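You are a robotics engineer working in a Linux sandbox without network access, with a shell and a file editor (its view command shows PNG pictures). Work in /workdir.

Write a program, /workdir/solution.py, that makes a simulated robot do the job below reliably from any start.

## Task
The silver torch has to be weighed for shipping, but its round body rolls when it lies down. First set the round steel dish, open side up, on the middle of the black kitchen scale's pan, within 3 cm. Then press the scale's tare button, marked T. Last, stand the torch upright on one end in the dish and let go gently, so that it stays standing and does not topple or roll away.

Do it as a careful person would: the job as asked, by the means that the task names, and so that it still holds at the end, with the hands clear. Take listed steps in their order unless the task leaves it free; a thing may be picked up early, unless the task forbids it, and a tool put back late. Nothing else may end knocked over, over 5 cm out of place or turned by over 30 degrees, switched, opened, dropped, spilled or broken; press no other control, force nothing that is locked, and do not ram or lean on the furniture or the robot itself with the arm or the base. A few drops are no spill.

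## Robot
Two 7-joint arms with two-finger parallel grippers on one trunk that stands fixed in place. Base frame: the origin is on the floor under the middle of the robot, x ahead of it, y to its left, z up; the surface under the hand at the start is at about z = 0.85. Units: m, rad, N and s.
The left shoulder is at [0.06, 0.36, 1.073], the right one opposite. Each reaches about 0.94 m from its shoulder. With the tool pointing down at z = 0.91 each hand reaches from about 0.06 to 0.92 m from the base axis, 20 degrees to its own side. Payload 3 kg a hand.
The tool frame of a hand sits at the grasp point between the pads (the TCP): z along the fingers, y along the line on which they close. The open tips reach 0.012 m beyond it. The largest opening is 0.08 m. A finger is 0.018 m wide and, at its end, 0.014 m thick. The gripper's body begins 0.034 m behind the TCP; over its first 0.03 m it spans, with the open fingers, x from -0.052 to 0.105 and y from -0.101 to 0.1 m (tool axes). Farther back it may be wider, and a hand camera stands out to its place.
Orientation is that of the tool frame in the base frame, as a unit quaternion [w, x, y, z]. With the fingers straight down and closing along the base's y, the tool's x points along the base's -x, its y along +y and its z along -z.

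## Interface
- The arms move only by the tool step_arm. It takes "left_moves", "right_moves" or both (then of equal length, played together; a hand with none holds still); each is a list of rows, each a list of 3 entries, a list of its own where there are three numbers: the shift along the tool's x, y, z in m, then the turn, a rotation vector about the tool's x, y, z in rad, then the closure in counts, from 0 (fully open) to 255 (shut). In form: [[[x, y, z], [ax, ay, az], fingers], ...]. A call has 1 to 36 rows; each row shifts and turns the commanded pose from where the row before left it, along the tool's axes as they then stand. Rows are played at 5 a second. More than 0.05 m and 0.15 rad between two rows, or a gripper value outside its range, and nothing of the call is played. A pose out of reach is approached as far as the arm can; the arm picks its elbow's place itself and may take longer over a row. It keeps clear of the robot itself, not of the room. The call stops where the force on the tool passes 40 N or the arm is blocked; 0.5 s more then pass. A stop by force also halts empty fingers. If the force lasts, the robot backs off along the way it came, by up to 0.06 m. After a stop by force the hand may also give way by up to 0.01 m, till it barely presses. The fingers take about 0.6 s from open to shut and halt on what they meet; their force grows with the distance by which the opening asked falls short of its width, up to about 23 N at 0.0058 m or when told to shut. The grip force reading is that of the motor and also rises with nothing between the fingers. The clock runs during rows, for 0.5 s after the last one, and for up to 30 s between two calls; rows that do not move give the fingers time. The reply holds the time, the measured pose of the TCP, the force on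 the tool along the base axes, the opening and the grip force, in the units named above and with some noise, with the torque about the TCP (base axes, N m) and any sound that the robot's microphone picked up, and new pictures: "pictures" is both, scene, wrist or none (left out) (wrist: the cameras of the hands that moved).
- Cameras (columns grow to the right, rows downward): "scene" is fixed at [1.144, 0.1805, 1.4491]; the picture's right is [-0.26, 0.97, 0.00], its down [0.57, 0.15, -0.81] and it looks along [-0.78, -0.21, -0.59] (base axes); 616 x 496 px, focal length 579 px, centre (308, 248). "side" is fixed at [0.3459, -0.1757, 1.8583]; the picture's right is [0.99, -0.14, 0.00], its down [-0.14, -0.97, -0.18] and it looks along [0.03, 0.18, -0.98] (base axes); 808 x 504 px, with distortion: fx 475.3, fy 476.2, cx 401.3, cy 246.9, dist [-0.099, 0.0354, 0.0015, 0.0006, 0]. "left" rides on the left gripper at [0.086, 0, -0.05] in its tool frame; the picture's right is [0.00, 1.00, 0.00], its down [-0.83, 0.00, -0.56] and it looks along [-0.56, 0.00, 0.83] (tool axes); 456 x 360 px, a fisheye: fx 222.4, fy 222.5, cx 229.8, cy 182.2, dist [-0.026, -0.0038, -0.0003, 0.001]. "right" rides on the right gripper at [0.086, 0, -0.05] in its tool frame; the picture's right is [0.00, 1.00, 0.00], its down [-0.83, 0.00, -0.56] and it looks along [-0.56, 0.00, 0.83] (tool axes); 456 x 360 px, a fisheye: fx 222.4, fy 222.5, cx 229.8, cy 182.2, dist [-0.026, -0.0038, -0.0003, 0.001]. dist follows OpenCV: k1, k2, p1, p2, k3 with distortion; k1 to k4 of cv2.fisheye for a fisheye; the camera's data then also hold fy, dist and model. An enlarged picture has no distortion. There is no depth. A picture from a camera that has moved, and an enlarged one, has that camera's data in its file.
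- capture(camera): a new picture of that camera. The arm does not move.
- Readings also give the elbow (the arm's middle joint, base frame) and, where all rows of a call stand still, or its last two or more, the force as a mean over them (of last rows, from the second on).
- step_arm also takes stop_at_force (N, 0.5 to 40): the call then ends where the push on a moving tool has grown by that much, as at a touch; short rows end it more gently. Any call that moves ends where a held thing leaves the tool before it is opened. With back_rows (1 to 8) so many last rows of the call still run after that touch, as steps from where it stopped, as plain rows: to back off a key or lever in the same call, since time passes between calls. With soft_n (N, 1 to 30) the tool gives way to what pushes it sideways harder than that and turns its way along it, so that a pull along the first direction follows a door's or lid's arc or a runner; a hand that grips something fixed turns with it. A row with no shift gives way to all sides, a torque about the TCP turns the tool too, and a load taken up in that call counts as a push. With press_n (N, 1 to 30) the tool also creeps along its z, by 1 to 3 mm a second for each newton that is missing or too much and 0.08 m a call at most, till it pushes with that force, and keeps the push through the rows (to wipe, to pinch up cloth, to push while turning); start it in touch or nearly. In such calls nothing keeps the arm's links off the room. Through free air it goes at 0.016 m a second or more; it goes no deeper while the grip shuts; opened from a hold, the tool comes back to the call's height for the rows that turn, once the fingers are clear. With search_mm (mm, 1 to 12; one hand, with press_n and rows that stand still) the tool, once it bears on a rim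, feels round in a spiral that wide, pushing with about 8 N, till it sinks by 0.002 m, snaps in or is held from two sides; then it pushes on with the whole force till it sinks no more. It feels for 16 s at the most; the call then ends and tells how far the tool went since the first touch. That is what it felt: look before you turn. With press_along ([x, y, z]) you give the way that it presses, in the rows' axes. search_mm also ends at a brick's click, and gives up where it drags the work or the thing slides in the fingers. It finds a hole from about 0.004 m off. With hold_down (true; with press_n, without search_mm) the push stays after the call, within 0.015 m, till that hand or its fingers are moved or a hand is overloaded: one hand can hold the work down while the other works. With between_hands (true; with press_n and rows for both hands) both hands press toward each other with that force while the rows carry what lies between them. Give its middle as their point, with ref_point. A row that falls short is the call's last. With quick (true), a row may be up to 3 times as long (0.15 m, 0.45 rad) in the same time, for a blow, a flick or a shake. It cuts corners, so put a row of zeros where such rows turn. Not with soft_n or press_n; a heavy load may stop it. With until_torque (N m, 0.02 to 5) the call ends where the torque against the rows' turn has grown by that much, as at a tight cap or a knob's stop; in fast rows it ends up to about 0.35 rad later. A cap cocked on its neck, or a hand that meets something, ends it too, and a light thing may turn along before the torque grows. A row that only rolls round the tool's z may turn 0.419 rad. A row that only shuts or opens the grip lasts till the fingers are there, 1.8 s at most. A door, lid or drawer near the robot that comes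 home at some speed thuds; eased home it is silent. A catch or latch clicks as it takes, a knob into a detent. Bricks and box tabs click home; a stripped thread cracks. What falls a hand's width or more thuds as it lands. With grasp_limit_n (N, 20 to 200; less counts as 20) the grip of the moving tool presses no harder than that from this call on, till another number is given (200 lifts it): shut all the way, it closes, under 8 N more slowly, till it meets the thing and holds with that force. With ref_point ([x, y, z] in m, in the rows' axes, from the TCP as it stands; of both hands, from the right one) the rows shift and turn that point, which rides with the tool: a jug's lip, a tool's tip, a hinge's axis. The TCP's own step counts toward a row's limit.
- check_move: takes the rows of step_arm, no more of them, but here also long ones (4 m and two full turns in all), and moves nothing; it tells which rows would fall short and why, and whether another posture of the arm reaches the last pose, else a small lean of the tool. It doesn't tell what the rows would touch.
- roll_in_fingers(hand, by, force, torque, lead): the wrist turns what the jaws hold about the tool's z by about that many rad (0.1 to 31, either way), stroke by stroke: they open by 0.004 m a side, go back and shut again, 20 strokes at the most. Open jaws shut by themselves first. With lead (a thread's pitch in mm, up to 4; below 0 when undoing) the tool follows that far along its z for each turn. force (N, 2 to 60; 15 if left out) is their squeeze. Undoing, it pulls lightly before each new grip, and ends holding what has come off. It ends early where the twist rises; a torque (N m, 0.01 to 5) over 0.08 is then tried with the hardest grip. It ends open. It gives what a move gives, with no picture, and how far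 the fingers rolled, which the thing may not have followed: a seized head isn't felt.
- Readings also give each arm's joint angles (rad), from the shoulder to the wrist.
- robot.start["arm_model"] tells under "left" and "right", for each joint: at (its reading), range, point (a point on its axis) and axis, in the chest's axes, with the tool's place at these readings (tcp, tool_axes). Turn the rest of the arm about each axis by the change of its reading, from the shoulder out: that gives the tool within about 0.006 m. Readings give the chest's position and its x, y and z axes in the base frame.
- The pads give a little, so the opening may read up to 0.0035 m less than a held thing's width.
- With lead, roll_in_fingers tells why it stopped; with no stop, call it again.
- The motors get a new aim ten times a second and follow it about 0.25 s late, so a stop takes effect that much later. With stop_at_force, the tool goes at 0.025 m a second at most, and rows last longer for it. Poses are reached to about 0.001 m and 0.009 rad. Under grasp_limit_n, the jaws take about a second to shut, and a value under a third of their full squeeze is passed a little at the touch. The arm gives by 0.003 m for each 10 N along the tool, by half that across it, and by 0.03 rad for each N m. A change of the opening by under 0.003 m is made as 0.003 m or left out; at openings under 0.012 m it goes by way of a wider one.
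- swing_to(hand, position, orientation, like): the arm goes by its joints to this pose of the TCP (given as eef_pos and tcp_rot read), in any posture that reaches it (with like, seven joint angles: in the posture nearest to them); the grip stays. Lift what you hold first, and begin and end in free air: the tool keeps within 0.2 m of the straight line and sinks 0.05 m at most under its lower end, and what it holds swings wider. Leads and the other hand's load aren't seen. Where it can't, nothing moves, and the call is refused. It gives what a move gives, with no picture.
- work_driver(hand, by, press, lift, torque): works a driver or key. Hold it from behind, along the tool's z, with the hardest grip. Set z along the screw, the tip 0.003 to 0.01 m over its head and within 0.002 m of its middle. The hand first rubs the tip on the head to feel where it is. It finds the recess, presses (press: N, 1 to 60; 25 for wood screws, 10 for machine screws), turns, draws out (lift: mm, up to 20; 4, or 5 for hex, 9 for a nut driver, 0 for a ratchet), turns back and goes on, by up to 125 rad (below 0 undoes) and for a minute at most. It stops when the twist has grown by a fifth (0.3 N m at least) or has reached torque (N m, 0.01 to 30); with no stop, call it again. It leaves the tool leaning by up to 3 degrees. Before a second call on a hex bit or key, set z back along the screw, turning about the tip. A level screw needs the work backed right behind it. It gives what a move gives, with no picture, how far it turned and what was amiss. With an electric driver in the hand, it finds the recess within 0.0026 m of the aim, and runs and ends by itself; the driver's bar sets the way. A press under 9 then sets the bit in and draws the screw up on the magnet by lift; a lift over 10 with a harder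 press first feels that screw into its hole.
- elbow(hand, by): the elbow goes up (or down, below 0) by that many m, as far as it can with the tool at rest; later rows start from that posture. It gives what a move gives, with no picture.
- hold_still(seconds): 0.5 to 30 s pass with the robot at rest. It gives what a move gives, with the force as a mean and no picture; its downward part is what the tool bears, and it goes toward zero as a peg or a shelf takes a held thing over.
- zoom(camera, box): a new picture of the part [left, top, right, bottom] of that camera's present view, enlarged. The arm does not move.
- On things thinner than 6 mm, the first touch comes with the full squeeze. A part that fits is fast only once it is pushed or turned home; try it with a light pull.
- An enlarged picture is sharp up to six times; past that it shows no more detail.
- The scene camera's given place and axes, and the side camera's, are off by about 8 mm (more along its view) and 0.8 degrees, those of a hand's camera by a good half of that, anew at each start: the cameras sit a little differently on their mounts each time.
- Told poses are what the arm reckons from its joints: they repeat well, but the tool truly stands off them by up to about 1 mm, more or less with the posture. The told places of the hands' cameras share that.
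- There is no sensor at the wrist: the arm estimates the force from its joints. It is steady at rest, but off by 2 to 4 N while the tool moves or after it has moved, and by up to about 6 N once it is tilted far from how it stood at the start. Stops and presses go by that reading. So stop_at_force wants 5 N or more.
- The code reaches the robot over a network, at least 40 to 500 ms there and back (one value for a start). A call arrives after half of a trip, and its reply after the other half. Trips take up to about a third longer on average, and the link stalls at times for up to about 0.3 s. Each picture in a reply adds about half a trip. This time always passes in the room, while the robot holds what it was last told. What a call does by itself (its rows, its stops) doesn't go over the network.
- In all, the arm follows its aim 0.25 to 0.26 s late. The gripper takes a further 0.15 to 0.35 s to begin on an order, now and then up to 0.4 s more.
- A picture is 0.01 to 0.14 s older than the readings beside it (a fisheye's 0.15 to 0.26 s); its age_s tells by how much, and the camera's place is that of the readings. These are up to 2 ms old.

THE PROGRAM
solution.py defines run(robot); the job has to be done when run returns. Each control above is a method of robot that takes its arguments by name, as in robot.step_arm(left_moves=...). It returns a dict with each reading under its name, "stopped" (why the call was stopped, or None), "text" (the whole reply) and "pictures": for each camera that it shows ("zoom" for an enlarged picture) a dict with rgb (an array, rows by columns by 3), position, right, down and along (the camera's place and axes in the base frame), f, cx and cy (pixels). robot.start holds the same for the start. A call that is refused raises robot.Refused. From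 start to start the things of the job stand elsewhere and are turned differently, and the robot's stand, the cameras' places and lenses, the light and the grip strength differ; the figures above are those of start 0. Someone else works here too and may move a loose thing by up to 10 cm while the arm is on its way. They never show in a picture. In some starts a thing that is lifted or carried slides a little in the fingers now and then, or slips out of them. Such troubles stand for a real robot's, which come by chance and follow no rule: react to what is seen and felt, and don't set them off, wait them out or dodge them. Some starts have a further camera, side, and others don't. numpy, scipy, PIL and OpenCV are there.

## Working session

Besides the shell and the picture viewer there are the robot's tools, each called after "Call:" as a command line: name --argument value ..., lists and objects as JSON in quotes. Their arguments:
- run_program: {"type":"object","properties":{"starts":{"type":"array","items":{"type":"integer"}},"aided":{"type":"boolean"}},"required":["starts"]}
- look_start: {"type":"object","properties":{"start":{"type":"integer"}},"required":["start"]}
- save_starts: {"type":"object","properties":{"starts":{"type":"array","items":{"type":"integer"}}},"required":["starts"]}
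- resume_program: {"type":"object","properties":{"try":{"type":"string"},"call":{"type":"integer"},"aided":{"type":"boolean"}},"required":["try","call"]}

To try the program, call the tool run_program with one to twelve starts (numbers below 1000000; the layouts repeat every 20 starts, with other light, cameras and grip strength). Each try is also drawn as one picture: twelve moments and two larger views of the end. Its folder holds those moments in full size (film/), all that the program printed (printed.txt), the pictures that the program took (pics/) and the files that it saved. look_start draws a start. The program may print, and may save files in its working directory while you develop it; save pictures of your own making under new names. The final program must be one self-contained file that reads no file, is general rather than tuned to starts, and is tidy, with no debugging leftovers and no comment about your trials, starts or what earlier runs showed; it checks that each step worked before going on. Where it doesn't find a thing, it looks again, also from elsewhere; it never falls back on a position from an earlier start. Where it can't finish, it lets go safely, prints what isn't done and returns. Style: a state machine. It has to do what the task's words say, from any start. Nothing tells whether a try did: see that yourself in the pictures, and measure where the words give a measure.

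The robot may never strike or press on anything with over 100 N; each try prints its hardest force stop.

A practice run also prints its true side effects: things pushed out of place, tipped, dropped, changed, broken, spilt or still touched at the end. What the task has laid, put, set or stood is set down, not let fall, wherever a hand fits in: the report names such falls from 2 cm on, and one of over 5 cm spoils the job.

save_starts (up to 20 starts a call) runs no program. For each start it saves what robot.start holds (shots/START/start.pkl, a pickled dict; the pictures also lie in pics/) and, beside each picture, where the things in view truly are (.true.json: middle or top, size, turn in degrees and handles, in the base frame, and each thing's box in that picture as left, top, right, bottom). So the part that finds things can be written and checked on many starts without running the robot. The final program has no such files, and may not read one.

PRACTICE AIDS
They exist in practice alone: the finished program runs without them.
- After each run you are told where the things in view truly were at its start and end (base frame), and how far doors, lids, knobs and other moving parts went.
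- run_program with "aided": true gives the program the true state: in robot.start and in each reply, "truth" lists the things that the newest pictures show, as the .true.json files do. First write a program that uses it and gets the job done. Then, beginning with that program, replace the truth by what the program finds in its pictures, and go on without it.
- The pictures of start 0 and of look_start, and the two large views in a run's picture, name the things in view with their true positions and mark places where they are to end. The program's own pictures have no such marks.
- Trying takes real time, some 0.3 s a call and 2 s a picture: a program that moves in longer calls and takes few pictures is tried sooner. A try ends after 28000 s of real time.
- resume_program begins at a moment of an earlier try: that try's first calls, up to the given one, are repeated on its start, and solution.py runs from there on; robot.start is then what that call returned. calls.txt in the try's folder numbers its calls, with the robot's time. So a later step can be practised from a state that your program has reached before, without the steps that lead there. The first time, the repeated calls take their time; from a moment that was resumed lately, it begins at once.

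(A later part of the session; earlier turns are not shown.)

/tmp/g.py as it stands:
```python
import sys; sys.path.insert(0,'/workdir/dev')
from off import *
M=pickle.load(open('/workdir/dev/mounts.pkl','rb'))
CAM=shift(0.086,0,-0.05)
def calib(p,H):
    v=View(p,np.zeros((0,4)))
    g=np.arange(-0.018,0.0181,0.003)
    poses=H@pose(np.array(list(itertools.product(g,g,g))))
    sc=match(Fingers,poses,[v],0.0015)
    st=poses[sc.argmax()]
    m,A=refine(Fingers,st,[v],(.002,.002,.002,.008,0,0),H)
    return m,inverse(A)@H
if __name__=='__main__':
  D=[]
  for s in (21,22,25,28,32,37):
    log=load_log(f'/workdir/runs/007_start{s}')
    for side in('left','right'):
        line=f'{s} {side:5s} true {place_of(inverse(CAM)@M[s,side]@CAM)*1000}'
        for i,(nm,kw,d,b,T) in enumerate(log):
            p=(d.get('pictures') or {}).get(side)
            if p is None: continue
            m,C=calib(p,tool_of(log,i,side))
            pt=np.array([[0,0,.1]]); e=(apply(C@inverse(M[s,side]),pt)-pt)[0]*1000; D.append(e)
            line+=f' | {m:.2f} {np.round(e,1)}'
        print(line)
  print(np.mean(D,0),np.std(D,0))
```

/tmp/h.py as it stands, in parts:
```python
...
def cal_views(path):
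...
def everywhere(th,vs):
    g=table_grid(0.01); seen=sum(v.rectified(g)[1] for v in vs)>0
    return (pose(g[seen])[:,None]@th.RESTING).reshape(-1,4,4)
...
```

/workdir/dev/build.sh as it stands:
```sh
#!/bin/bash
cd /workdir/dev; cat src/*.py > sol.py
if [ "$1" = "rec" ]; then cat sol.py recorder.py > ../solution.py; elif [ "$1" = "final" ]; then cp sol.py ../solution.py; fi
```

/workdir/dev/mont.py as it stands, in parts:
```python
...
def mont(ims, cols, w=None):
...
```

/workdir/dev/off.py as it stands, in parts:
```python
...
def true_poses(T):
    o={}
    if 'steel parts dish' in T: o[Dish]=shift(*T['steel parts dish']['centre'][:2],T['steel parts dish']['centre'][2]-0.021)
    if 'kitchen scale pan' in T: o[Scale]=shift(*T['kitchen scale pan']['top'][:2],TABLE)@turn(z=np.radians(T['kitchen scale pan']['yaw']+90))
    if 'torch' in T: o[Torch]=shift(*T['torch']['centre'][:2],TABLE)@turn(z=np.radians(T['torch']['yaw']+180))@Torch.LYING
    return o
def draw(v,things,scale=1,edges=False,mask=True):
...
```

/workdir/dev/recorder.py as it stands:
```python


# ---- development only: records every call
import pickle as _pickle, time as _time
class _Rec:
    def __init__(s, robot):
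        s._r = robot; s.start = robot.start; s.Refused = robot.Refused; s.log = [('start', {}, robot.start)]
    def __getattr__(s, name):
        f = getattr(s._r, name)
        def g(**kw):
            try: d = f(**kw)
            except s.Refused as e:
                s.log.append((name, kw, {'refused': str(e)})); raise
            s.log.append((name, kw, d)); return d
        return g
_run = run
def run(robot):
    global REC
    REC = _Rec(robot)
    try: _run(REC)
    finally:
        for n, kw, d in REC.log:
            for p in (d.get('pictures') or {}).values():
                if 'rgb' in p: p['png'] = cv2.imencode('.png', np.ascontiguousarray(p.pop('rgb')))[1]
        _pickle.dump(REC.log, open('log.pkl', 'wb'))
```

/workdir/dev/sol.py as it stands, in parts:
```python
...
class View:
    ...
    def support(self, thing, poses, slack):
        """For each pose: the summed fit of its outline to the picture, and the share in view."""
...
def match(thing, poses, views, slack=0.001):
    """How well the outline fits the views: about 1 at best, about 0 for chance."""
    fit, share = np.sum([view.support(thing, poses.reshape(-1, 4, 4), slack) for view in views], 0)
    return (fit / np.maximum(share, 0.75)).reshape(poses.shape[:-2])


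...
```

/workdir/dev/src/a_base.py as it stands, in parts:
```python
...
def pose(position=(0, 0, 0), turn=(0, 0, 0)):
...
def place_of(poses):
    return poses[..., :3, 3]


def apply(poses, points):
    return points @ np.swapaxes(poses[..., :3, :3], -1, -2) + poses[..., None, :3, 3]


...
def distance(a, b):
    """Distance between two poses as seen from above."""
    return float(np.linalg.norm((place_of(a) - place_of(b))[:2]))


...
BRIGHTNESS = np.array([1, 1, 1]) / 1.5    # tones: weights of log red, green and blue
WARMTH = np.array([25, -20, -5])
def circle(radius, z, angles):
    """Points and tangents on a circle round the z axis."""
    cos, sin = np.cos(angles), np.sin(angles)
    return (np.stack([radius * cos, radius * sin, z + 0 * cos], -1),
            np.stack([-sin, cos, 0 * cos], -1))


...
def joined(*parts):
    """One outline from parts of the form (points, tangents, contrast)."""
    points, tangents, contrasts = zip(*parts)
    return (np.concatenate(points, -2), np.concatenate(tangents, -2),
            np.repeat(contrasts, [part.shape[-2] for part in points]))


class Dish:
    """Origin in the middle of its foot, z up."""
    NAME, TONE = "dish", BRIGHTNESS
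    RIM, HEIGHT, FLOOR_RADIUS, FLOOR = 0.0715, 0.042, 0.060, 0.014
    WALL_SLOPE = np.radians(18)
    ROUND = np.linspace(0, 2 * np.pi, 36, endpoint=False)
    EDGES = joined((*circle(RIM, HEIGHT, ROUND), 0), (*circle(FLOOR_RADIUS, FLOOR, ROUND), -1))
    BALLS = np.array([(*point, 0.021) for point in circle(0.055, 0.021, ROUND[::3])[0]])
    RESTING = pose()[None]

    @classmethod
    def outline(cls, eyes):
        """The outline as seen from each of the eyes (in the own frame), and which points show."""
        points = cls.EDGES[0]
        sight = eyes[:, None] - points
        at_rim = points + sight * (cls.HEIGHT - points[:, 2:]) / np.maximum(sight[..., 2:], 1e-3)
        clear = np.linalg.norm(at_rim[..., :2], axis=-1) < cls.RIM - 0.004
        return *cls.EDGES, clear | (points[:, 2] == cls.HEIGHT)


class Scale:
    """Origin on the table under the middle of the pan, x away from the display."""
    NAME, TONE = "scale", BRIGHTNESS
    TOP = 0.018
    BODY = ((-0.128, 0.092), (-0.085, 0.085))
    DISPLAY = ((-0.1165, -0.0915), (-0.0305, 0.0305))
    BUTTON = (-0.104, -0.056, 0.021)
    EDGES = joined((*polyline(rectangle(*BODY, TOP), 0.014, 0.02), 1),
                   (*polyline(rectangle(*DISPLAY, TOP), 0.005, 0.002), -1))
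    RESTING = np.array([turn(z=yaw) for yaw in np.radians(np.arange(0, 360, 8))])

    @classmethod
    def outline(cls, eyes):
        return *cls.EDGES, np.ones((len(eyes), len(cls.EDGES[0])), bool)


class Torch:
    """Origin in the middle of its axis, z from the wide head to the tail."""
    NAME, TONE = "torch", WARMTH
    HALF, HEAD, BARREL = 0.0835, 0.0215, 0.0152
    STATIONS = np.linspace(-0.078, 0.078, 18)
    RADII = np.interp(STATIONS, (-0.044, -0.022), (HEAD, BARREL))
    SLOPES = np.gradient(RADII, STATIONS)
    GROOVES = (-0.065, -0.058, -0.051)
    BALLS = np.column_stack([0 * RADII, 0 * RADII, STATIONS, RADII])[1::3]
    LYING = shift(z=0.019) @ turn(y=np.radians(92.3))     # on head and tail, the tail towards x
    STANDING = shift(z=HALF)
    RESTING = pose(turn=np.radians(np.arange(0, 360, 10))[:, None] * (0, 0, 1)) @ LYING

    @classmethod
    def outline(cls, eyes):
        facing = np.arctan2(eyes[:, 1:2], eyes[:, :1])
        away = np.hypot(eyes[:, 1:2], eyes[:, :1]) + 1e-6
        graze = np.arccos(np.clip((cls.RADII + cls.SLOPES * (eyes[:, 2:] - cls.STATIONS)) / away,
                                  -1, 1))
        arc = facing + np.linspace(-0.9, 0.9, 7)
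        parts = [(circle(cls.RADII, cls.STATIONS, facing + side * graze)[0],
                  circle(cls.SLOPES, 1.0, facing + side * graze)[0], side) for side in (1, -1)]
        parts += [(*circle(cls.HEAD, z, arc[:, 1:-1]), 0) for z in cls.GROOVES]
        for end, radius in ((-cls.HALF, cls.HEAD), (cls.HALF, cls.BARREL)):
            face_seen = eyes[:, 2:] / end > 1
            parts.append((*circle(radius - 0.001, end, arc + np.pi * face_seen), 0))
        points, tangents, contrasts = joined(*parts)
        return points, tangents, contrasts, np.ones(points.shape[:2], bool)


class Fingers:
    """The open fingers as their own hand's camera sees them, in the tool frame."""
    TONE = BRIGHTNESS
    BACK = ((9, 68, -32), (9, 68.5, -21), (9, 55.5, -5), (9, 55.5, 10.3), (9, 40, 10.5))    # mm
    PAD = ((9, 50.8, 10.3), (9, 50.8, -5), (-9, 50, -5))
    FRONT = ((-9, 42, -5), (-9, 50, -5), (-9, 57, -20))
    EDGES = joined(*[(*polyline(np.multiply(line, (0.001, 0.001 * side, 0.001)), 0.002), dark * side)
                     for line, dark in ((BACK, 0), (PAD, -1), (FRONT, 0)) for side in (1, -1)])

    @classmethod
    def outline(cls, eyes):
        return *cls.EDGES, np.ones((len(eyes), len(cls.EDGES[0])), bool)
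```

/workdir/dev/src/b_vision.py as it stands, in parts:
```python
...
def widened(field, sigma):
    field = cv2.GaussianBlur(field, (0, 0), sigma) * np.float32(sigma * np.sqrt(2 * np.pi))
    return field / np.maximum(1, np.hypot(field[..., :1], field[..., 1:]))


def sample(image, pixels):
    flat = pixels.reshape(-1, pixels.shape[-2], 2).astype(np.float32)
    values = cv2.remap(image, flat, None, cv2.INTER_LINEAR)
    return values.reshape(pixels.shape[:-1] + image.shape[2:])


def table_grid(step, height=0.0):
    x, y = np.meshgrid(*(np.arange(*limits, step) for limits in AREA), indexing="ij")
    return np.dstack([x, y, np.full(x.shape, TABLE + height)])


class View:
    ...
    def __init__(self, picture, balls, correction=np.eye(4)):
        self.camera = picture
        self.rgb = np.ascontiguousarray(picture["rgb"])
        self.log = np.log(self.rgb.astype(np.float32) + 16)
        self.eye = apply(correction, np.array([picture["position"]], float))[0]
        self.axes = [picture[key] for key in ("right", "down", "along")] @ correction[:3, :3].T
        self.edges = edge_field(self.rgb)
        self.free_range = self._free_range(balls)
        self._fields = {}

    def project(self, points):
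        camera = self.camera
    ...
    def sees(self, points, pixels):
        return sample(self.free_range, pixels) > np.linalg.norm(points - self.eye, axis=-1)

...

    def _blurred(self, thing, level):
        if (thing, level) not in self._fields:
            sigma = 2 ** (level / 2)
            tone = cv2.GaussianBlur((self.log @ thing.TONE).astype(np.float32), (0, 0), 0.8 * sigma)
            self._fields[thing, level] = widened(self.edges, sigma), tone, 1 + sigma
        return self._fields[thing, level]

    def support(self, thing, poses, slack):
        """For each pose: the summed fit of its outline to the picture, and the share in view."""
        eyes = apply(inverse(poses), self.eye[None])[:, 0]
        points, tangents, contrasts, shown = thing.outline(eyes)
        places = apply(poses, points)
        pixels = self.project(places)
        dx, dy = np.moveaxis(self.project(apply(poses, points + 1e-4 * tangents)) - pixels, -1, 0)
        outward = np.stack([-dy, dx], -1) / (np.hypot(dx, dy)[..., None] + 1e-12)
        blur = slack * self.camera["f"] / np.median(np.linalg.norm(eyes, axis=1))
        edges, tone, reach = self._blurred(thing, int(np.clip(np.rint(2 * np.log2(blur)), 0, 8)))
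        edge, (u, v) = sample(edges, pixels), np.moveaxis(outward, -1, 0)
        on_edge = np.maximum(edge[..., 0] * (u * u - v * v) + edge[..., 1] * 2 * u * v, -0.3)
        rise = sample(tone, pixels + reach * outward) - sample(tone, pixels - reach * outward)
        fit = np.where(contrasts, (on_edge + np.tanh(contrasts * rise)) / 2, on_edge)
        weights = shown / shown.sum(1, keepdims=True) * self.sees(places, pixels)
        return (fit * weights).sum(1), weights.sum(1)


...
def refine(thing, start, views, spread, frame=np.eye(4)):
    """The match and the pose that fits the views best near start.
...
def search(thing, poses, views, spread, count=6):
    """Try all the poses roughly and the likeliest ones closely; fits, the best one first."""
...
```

View /workdir/dev/m1.png

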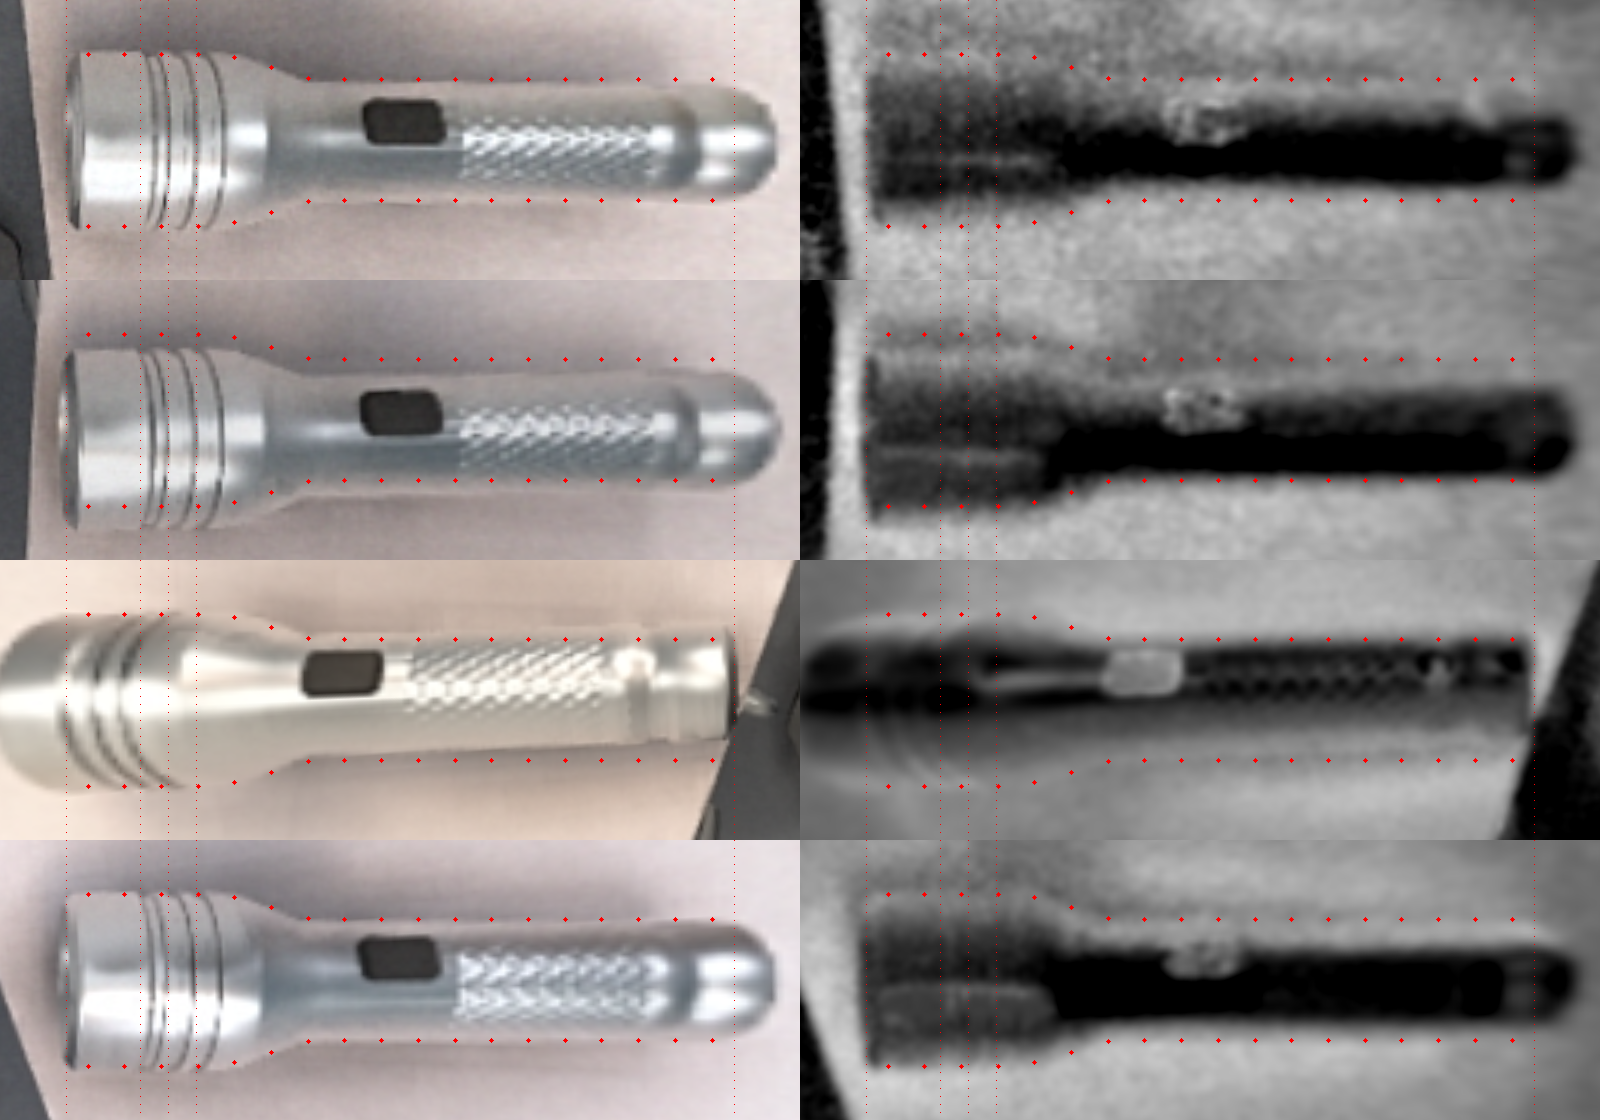

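```bash
cd /workdir; python - <<'E'
a=open('dev/src/a_base.py').read()
a=a.replace('NAME, TONE = "dish", BRIGHTNESS','NAME, TONE, DEPTH = "dish", BRIGHTNESS, 0.003').replace('NAME, TONE = "scale", BRIGHTNESS','NAME, TONE, DEPTH = "scale", BRIGHTNESS, 0.002').replace('NAME, TONE = "torch", WARMTH','NAME, TONE, DEPTH = "torch", WARMTH, 0.009').replace('    TONE = BRIGHTNESS\n','    TONE, DEPTH = BRIGHTNESS, 0.0\n')
a=a.replace('0.0835, 0.0215, 0.0152','0.0835, 0.022, 0.014').replace('(-0.044, -0.022)','(-0.046, -0.022)').replace('(-0.065, -0.058, -0.051)','(-0.0655, -0.0585, -0.0515)')
open('dev/src/a_base.py','w').write(a)
b=open('dev/src/b_vision.py').read()
b=b.replace('''        blur = slack * self.camera["f"] / np.median(np.linalg.norm(eyes, axis=1))
        edges, tone, reach = self._blurred(thing, int(np.clip(np.rint(2 * np.log2(blur)), 0, 8)))
''','''        zoom = self.camera["f"] / np.linalg.norm(places - self.eye, axis=-1, keepdims=True)
        level = int(np.clip(np.rint(2 * np.log2(slack * np.median(zoom[:, 0]))), 0, 8))
        edges, tone = self._blurred(thing, level)
        reach = np.maximum(thing.DEPTH * zoom, 1 + 2 ** (level / 2))
''').replace("= widened(self.edges, sigma), tone, 1 + sigma","= widened(self.edges, sigma), tone")
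open('dev/src/b_vision.py','w').write(b)
E
dev/build.sh; cat > /tmp/j.py <<'E'
import sys; sys.path.insert(0,'/workdir/dev'); sys.path.insert(0,'/tmp')
from off import *
from h import *
ims=[]
for s in (21,22,25,32):
    P=[p for p in cal_views(f'/workdir/runs/007_start{s}') if p[0]>0]
    P.sort(key=lambda p:(p[0]>7,p[1]!='right' if p[0]<=7 else p[0]))
    for j,th in ((0,Torch),(2,Dish)):
        i,k,v,T=P[j]; tp=true_poses(T)[th]
        sp=(.005,.005,0,0,0,.06*(th is not Dish))
        r=search(th,everywhere(th,[v]),[v],sp)
        print(s,th.NAME,'%.2f'%refine(th,tp,[v],sp)[0],[(round(m,2),round(distance(p,tp),3)) for m,p in r])
        im=draw(v,[(th,p) for m,p in r[:3 if th is Torch else 1]],2,mask=False)
        ims.append(im[60:560,100:900] if th is Torch else im[100:600,100:600])
cv2.imwrite('/workdir/dev/m1.png',np.vstack([np.hstack(ims[i:i+4]) for i in (0,4)])[:, :, :]);
im=cv2.imread('/workdir/dev/m1.png'); cv2.imwrite('/workdir/dev/m1.png',cv2.resize(im,None,fx=.75,fy=.75,interpolation=cv2.INTER_AREA))
E
python /tmp/j.py
```

```text
21 torch 0.48 [(0.53, 0.964), (0.47, 0.005), (0.46, 0.451), (0.34, 0.328), (0.34, 0.009), (0.3, 0.281)]
21 dish 0.53 [(0.54, 0.543), (0.53, 0.004), (0.53, 0.546), (0.51, 0.536), (0.51, 0.546), (0.38, 0.315)]
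22 torch 0.49 [(0.49, 0.004), (0.45, 0.025), (0.43, 0.609), (0.43, 0.596), (0.38, 0.207), (0.37, 0.222)]
22 dish 0.52 [(0.54, 0.538), (0.53, 0.54), (0.52, 0.002), (0.48, 1.045), (0.48, 1.005), (0.47, 0.996)]
25 torch 0.41 [(0.52, 0.813), (0.51, 0.81), (0.44, 0.558), (0.43, 0.571), (0.41, 0.005), (0.38, 0.228)]
25 dish 0.52 [(0.53, 0.003), (0.46, 1.069), (0.46, 1.054), (0.45, 1.021), (0.45, 1.022), (0.44, 0.997)]
32 torch 0.41 [(0.52, 0.958), (0.48, 0.46), (0.43, 0.962), (0.41, 0.005), (0.38, 0.434), (0.31, 0.247)]
32 dish 0.49 [(0.49, 0.006), (0.39, 0.489), (0.29, 0.253), (0.25, 0.433), (0.25, 0.159), (0.25, 0.321)]
```

View /workdir/dev/m1.png

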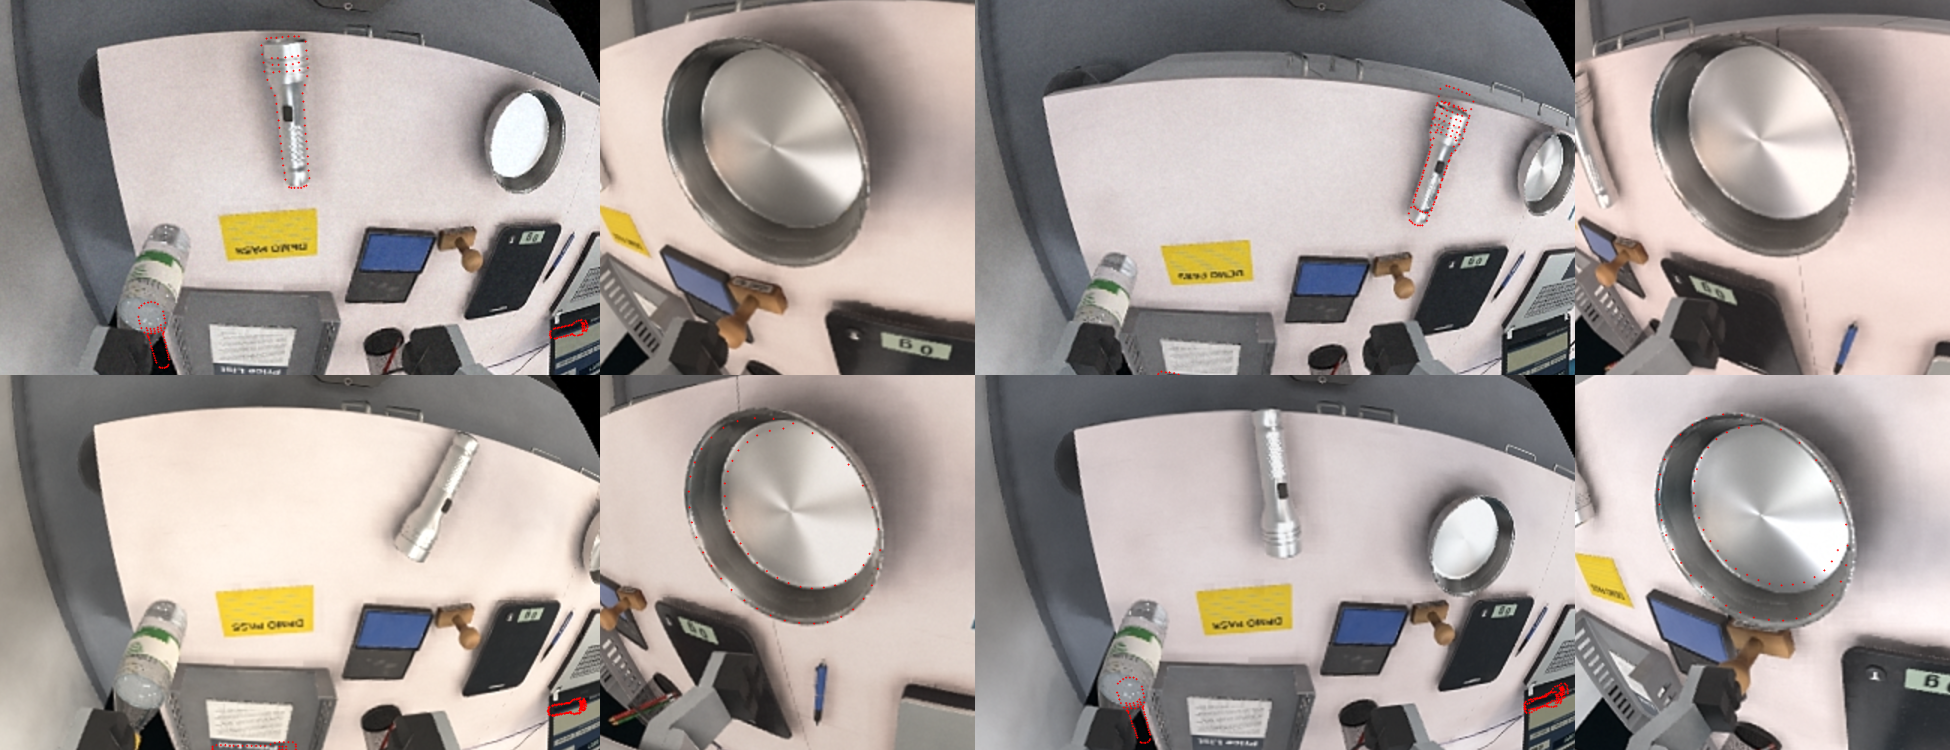

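```bash
cd /workdir; cat > /tmp/k.py <<'E'
import sys; sys.path.insert(0,'/workdir/dev'); sys.path.insert(0,'/tmp')
from off import *
from h import *
data=[]
for s in (21,22,25,28,32,37):
    P=cal_views(f'/workdir/runs/007_start{s}')
    Tall={}
    for p in P[::-1]: Tall.update(p[3])
    tp=true_poses(Tall)[Dish]
    for i,k,v,T in P:
        if k=='left' and np.linalg.norm(v.eye-place_of(tp))<0.45 and v.support(Dish,tp[None],.001)[1][0]>0.8:
            data.append((v,refine(Dish,tp,[v],(.003,.003,0,0,0,0))[1]))
print(len(data))
def one(r,z,c):
    class D(Dish):
        EDGES=joined((*circle(r,z,Dish.ROUND),c))
        HEIGHT=z if c==0 else Dish.HEIGHT
    g=np.arange(-.003,.0031,.001); off=pose(np.array(list(itertools.product(g,g,[0]))))
    out=np.mean([match(D,off@p,[v],.0007).max() for v,p in data])
    for v,p in data: v._fields={k:x for k,x in v._fields.items() if k[0] is Dish}
    return out
for z in (0.038,0.042,0.046): print('rim',z,[round(one(r,z,0),2) for r in (.070,.0715,.073,.0745,.076)])
for z in (0.006,0.010,0.014,.018): print('floor',z,[round(one(r,z,-1),2) for r in (.058,.060,.0615,.063,.0645,.066)])
E
python /tmp/k.py
```

```text
16
rim 0.038 [np.float64(0.51), np.float64(0.59), np.float64(0.63), np.float64(0.66), np.float64(0.6)]
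rim 0.042 [np.float64(0.58), np.float64(0.6), np.float64(0.67), np.float64(0.7), np.float64(0.57)]
rim 0.046 [np.float64(0.58), np.float64(0.65), np.float64(0.7), np.float64(0.58), np.float64(0.41)]
floor 0.006 [np.float64(0.26), np.float64(0.34), np.float64(0.43), np.float64(0.56), np.float64(0.64), np.float64(0.66)]
floor 0.01 [np.float64(0.34), np.float64(0.45), np.float64(0.59), np.float64(0.72), np.float64(0.76), np.float64(0.7)]
floor 0.014 [np.float64(0.42), np.float64(0.56), np.float64(0.72), np.float64(0.81), np.float64(0.74), np.float64(0.61)]
floor 0.018 [np.float64(0.46), np.float64(0.65), np.float64(0.79), np.float64(0.74), np.float64(0.58), np.float64(0.41)]
```

```bash
cd /workdir; python - <<'E'
a=open('dev/src/a_base.py').read()
a=a.replace('0.0715, 0.042, 0.060, 0.014','0.074, 0.042, 0.063, 0.014')
a=a.replace('''    RESTING = pose()[None]
''','''    METAL = circle(0.035, FLOOR, ROUND[::6])[0]
    RESTING = pose()[None]
''').replace('''    RESTING = np.array([turn''','''    METAL = None
    RESTING = np.array([turn''').replace('''    LYING = shift''','''    METAL = BALLS[:, :3]
    LYING = shift''').replace("    TONE, DEPTH = BRIGHTNESS, 0.0\n","    TONE, DEPTH, METAL = BRIGHTNESS, 0.0, None\n")
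open('dev/src/a_base.py','w').write(a)
b=open('dev/src/b_vision.py').read()
b=b.replace('''        self._fields = {}
''','''        self._fields = {}
        self.bare, self.metal = self._materials()
''')
b=b.replace('''    def _blurred(''','''    def _materials(self):
        """Masks of the pixels that look like the bare table top, and like bright grey metal."""
        smooth = cv2.GaussianBlur(self.log, (0, 0), 1.0)
        light = smooth.mean(2)
        tint = smooth - light[..., None]
        grid = table_grid(0.01)
        pixels = self.project(grid)
        seen = self.sees(grid, pixels)
        if not seen.any():
            return np.zeros((2,) + light.shape, np.float32)
        levels = sample(light, pixels)
        level = np.percentile(levels[seen], 85)
        tint = tint - np.median(sample(tint, pixels)[seen & (levels > level - 0.25)], 0)
        off_colour = np.abs(tint).max(2)
        return (np.float32((light > level - 0.3) & (off_colour < 0.05)),
                np.float32((light > level - 0.9) & (off_colour < 0.16)))

    def _blurred(''')
b=b.replace('''        weights = shown /''','''        if thing.METAL is not None:
            metal = sample(self.metal, self.project(apply(poses, thing.METAL)))
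            fit = fit * np.minimum(metal.mean(1, keepdims=True) / 0.7, 1)
        weights = shown /''')
b=b.replace('''        return (fit * weights)''','''        weights = weights * (np.linalg.norm(eyes, axis=1, keepdims=True) < 0.6)
        return (fit * weights)''')
open('dev/src/b_vision.py','w').write(b)
E
dev/build.sh; sed -i 's/g=table_grid(0.01); seen=sum(v.rectified(g)\[1\] for v in vs)>0/g=table_grid(0.01); seen=sum(v.rectified(g)[1]\&(np.linalg.norm(g-v.eye,axis=2)<.6) for v in vs)>0/' /tmp/h.py; export OMP_NUM_THREADS=1; python /tmp/h.py 21 22 25 & python /tmp/h.py 28 32 37; wait
```

```text
21 |T0  -4, -3 0.47/0.35 |D1   0,  0 0.77/0.29 |S1   0,  1 0.84/0.58 |D2  -1, -0 0.79/0.24 |S3  -1,  0 0.83/0.55 |T5  -1, -1 0.69/0.42 8
22 |T0  -4, -2 0.49/0.36 |D1  -4, -1 0.76/0.25 |S1  -4, -1 0.87/0.55 |D2  -0, -1 0.74/0.15 |S3  -2, -2 0.86/0.58 |T5  -1,  0 0.72/0.50 8
25 |T0  -4, -3 0.41/0.36 |D1  -0,  1 0.75/0.22 |S1   1,  0 0.84/0.61 |D2  -1,  0 0.78/0.18 |S3  -1,  0 0.88/0.60 |T5  -2, -1 0.58/0.39 11
28 |T0 -17,  0 0.41/0.43 |D1  -3, -2 0.74/0.25 |S1  -4, -4 0.89/0.60 |D2  -1, -4 0.67/0.17 |S3  -2, -3 0.83/0.54 |T5  -1,  1 0.68/0.38 11
32 |T0  -4, -3 0.41/0.37 |D1  -3, -2 0.73/0.27 |S1  -3, -1 0.85/0.63 |D2  -2, -4 0.67/0.16 |S3  -3, -0 0.88/0.59 |T5  -3, -2 0.63/0.40 10
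37 |T0  -5,  1 0.48/0.34 |D1  -3, -2 0.80/0.22 |S1  -3,  2 0.85/0.61 |D2  -2, -0 0.76/0.16 |S3  -3,  0 0.89/0.61 |T5  -1, -0 0.56/0.34 8
```

```bash
cd /workdir; sed -i 's/BACK = .*# mm/BACK = ((9, 68, -32), (9, 68.5, -21.5), (9, 55.5, -5.5), (9, 55.5, 10), (9, 40, 10))    # mm/; s/PAD = .*/PAD = ((9, 50.8, 10), (9, 50.8, -5.5), (-9, 50, -5.5))/; s/FRONT = .*/FRONT = ((-9, 42, -5.5), (-9, 50, -5.5), (-9, 57, -20.5))/' dev/src/a_base.py; dev/build.sh; cat > /tmp/l.py <<'E'
import sys; sys.path.insert(0,'/workdir/dev'); sys.path.insert(0,'/tmp')
from off import *
from h import *
ims=[]
LEV=np.arange(0.005,0.28,0.01)
vox=np.stack([table_grid(0.01,h) for h in LEV],2)
for s in (21,25,37):
    P=cal_views(f'/workdir/runs/007_start{s}')
    for use in (P[:4],P):
        seen=0; bare=0
        for i,k,v,T in use:
            pts=vox.reshape(len(vox),-1,3); px=v.project(pts); se=v.sees(pts,px)
            b=sample(cv2.erode(v.bare,np.ones((3,3))),px)>0.9
            seen=seen+se.reshape(vox.shape[:3]); bare=bare+(se&b).reshape(vox.shape[:3])
        occ=(seen>=1)&(bare==0)
        occ=np.cumprod(occ,2)
        h=occ.sum(2)
        im=cv2.applyColorMap(np.clip(h*12,0,255).astype(np.uint8),cv2.COLORMAP_TURBO); im[h==0]=255; im[seen[...,0]==0]=128
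        im=cv2.resize(im,None,fx=4,fy=4,interpolation=cv2.INTER_NEAREST)
        ims.append(im)
    v=P[3][2]; ims.append(cv2.resize((v.rgb[:,:,::-1]*(1-v.bare[...,None]*np.array([1,0,1])*.6)).astype(np.uint8),(425,336)))
cv2.imwrite('/workdir/dev/m1.png',mont(ims,3))
E
python /tmp/l.py
```

```text
(no output)
```

View /workdir/dev/m1.png

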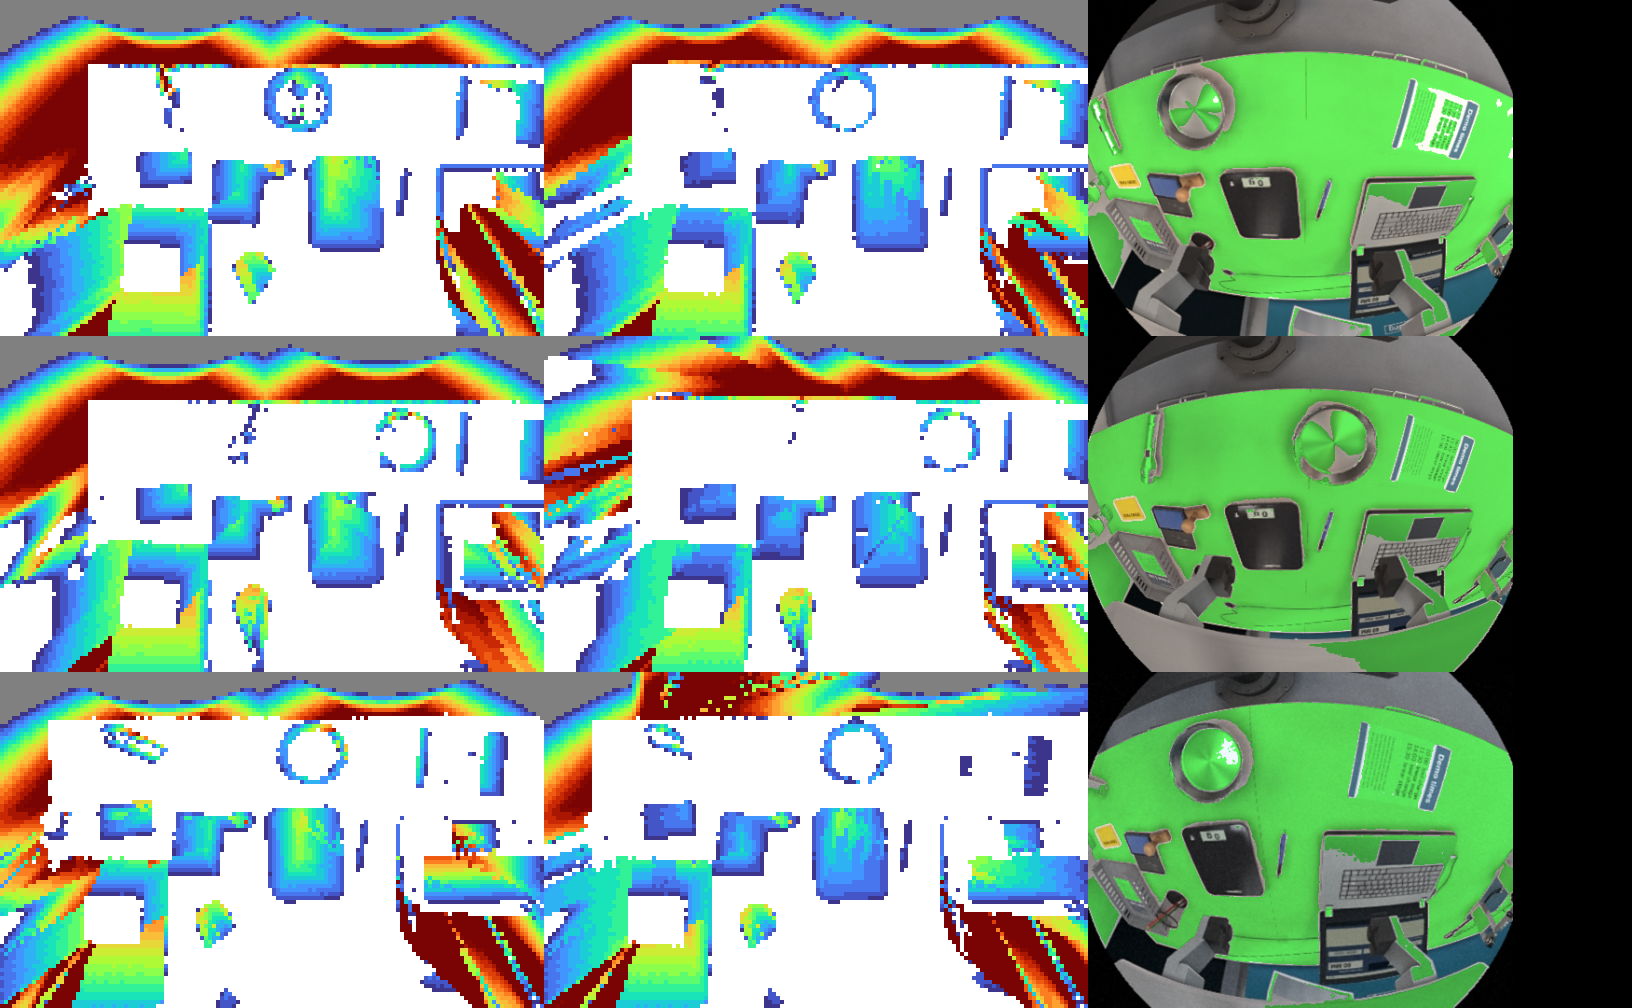

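```bash
cd /workdir; python - <<'E'
s=open('/tmp/l.py').read()
s=s.replace("""        occ=(seen>=1)&(bare==0)
        occ=np.cumprod(occ,2)
        h=occ.sum(2)
""","""        occ=(seen>=2)&(bare==0)
        top=np.zeros(bare.shape[:2],np.uint8); cv2.fillConvexPoly(top,cv2.convexHull(cv2.findNonZero(np.uint8(bare[...,0]>=2))),1)
        occ&=cv2.erode(top,np.ones((3,3)))[...,None]>0
        h=(occ*np.arange(1,occ.shape[2]+1)).max(2)
""").replace("; ims.append(cv2.resize((v.rgb","; (cv2.resize((v.rgb").replace("(21,25,37)","(21,25,37)").replace("mont(ims,3)","mont(ims[0::2]+ims[1::2],3)")
open('/tmp/l.py','w').write(s)
E
python /tmp/l.py
```

```text
(no output)
```

View /workdir/dev/m1.png

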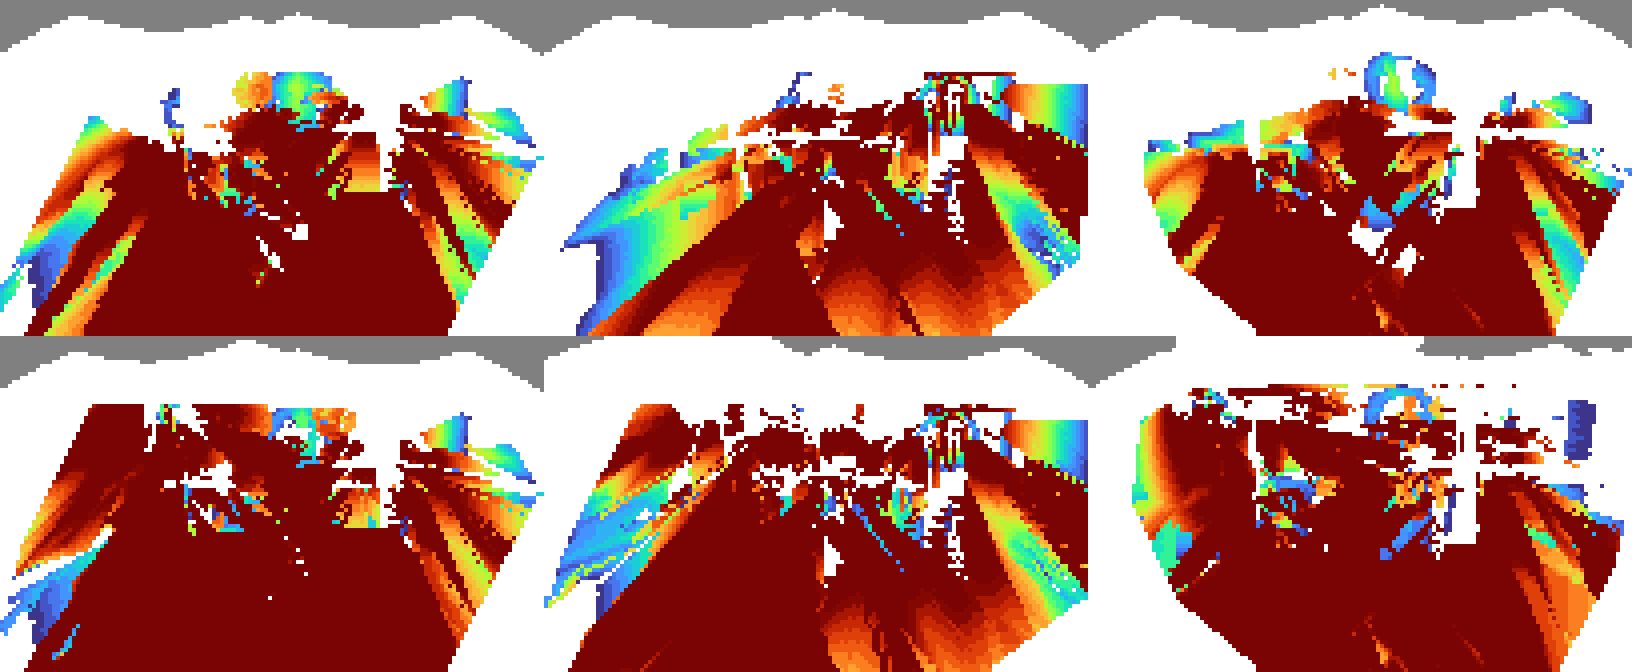

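```bash
cd /workdir; python - <<'E'
b=open('dev/src/b_vision.py').read()
b=b.replace('''        return (np.float32((light > level - 0.3) & (off_colour < 0.05)),''','''        rough = cv2.GaussianBlur(np.abs(light - cv2.GaussianBlur(light, (0, 0), 2.0)), (0, 0), 1.5)
        return (np.float32((light > level - 0.35) & (off_colour < 0.06) & (rough < 0.008)),''')
open('dev/src/b_vision.py','w').write(b)
s=open('/tmp/l.py').read()
s=s.replace("occ=(seen>=2)&(bare==0)","occ=np.cumprod((seen>=1)&(bare==0),2)>0").replace("cv2.erode(v.bare,np.ones((3,3)))","v.bare").replace(">0.9",">0.5").replace("bare[...,0]>=2","bare[...,0]>=1").replace("; (cv2.resize((v.rgb","; MM.append(cv2.resize((v.rgb").replace("ims=[]","ims=[];MM=[]").replace("ims[1::2],3","ims[1::2]+MM,3").replace("v=P[3][2]","v=P[2][2]")
open('/tmp/l.py','w').write(s)
E
dev/build.sh; python /tmp/l.py
```

```text
(no output)
```

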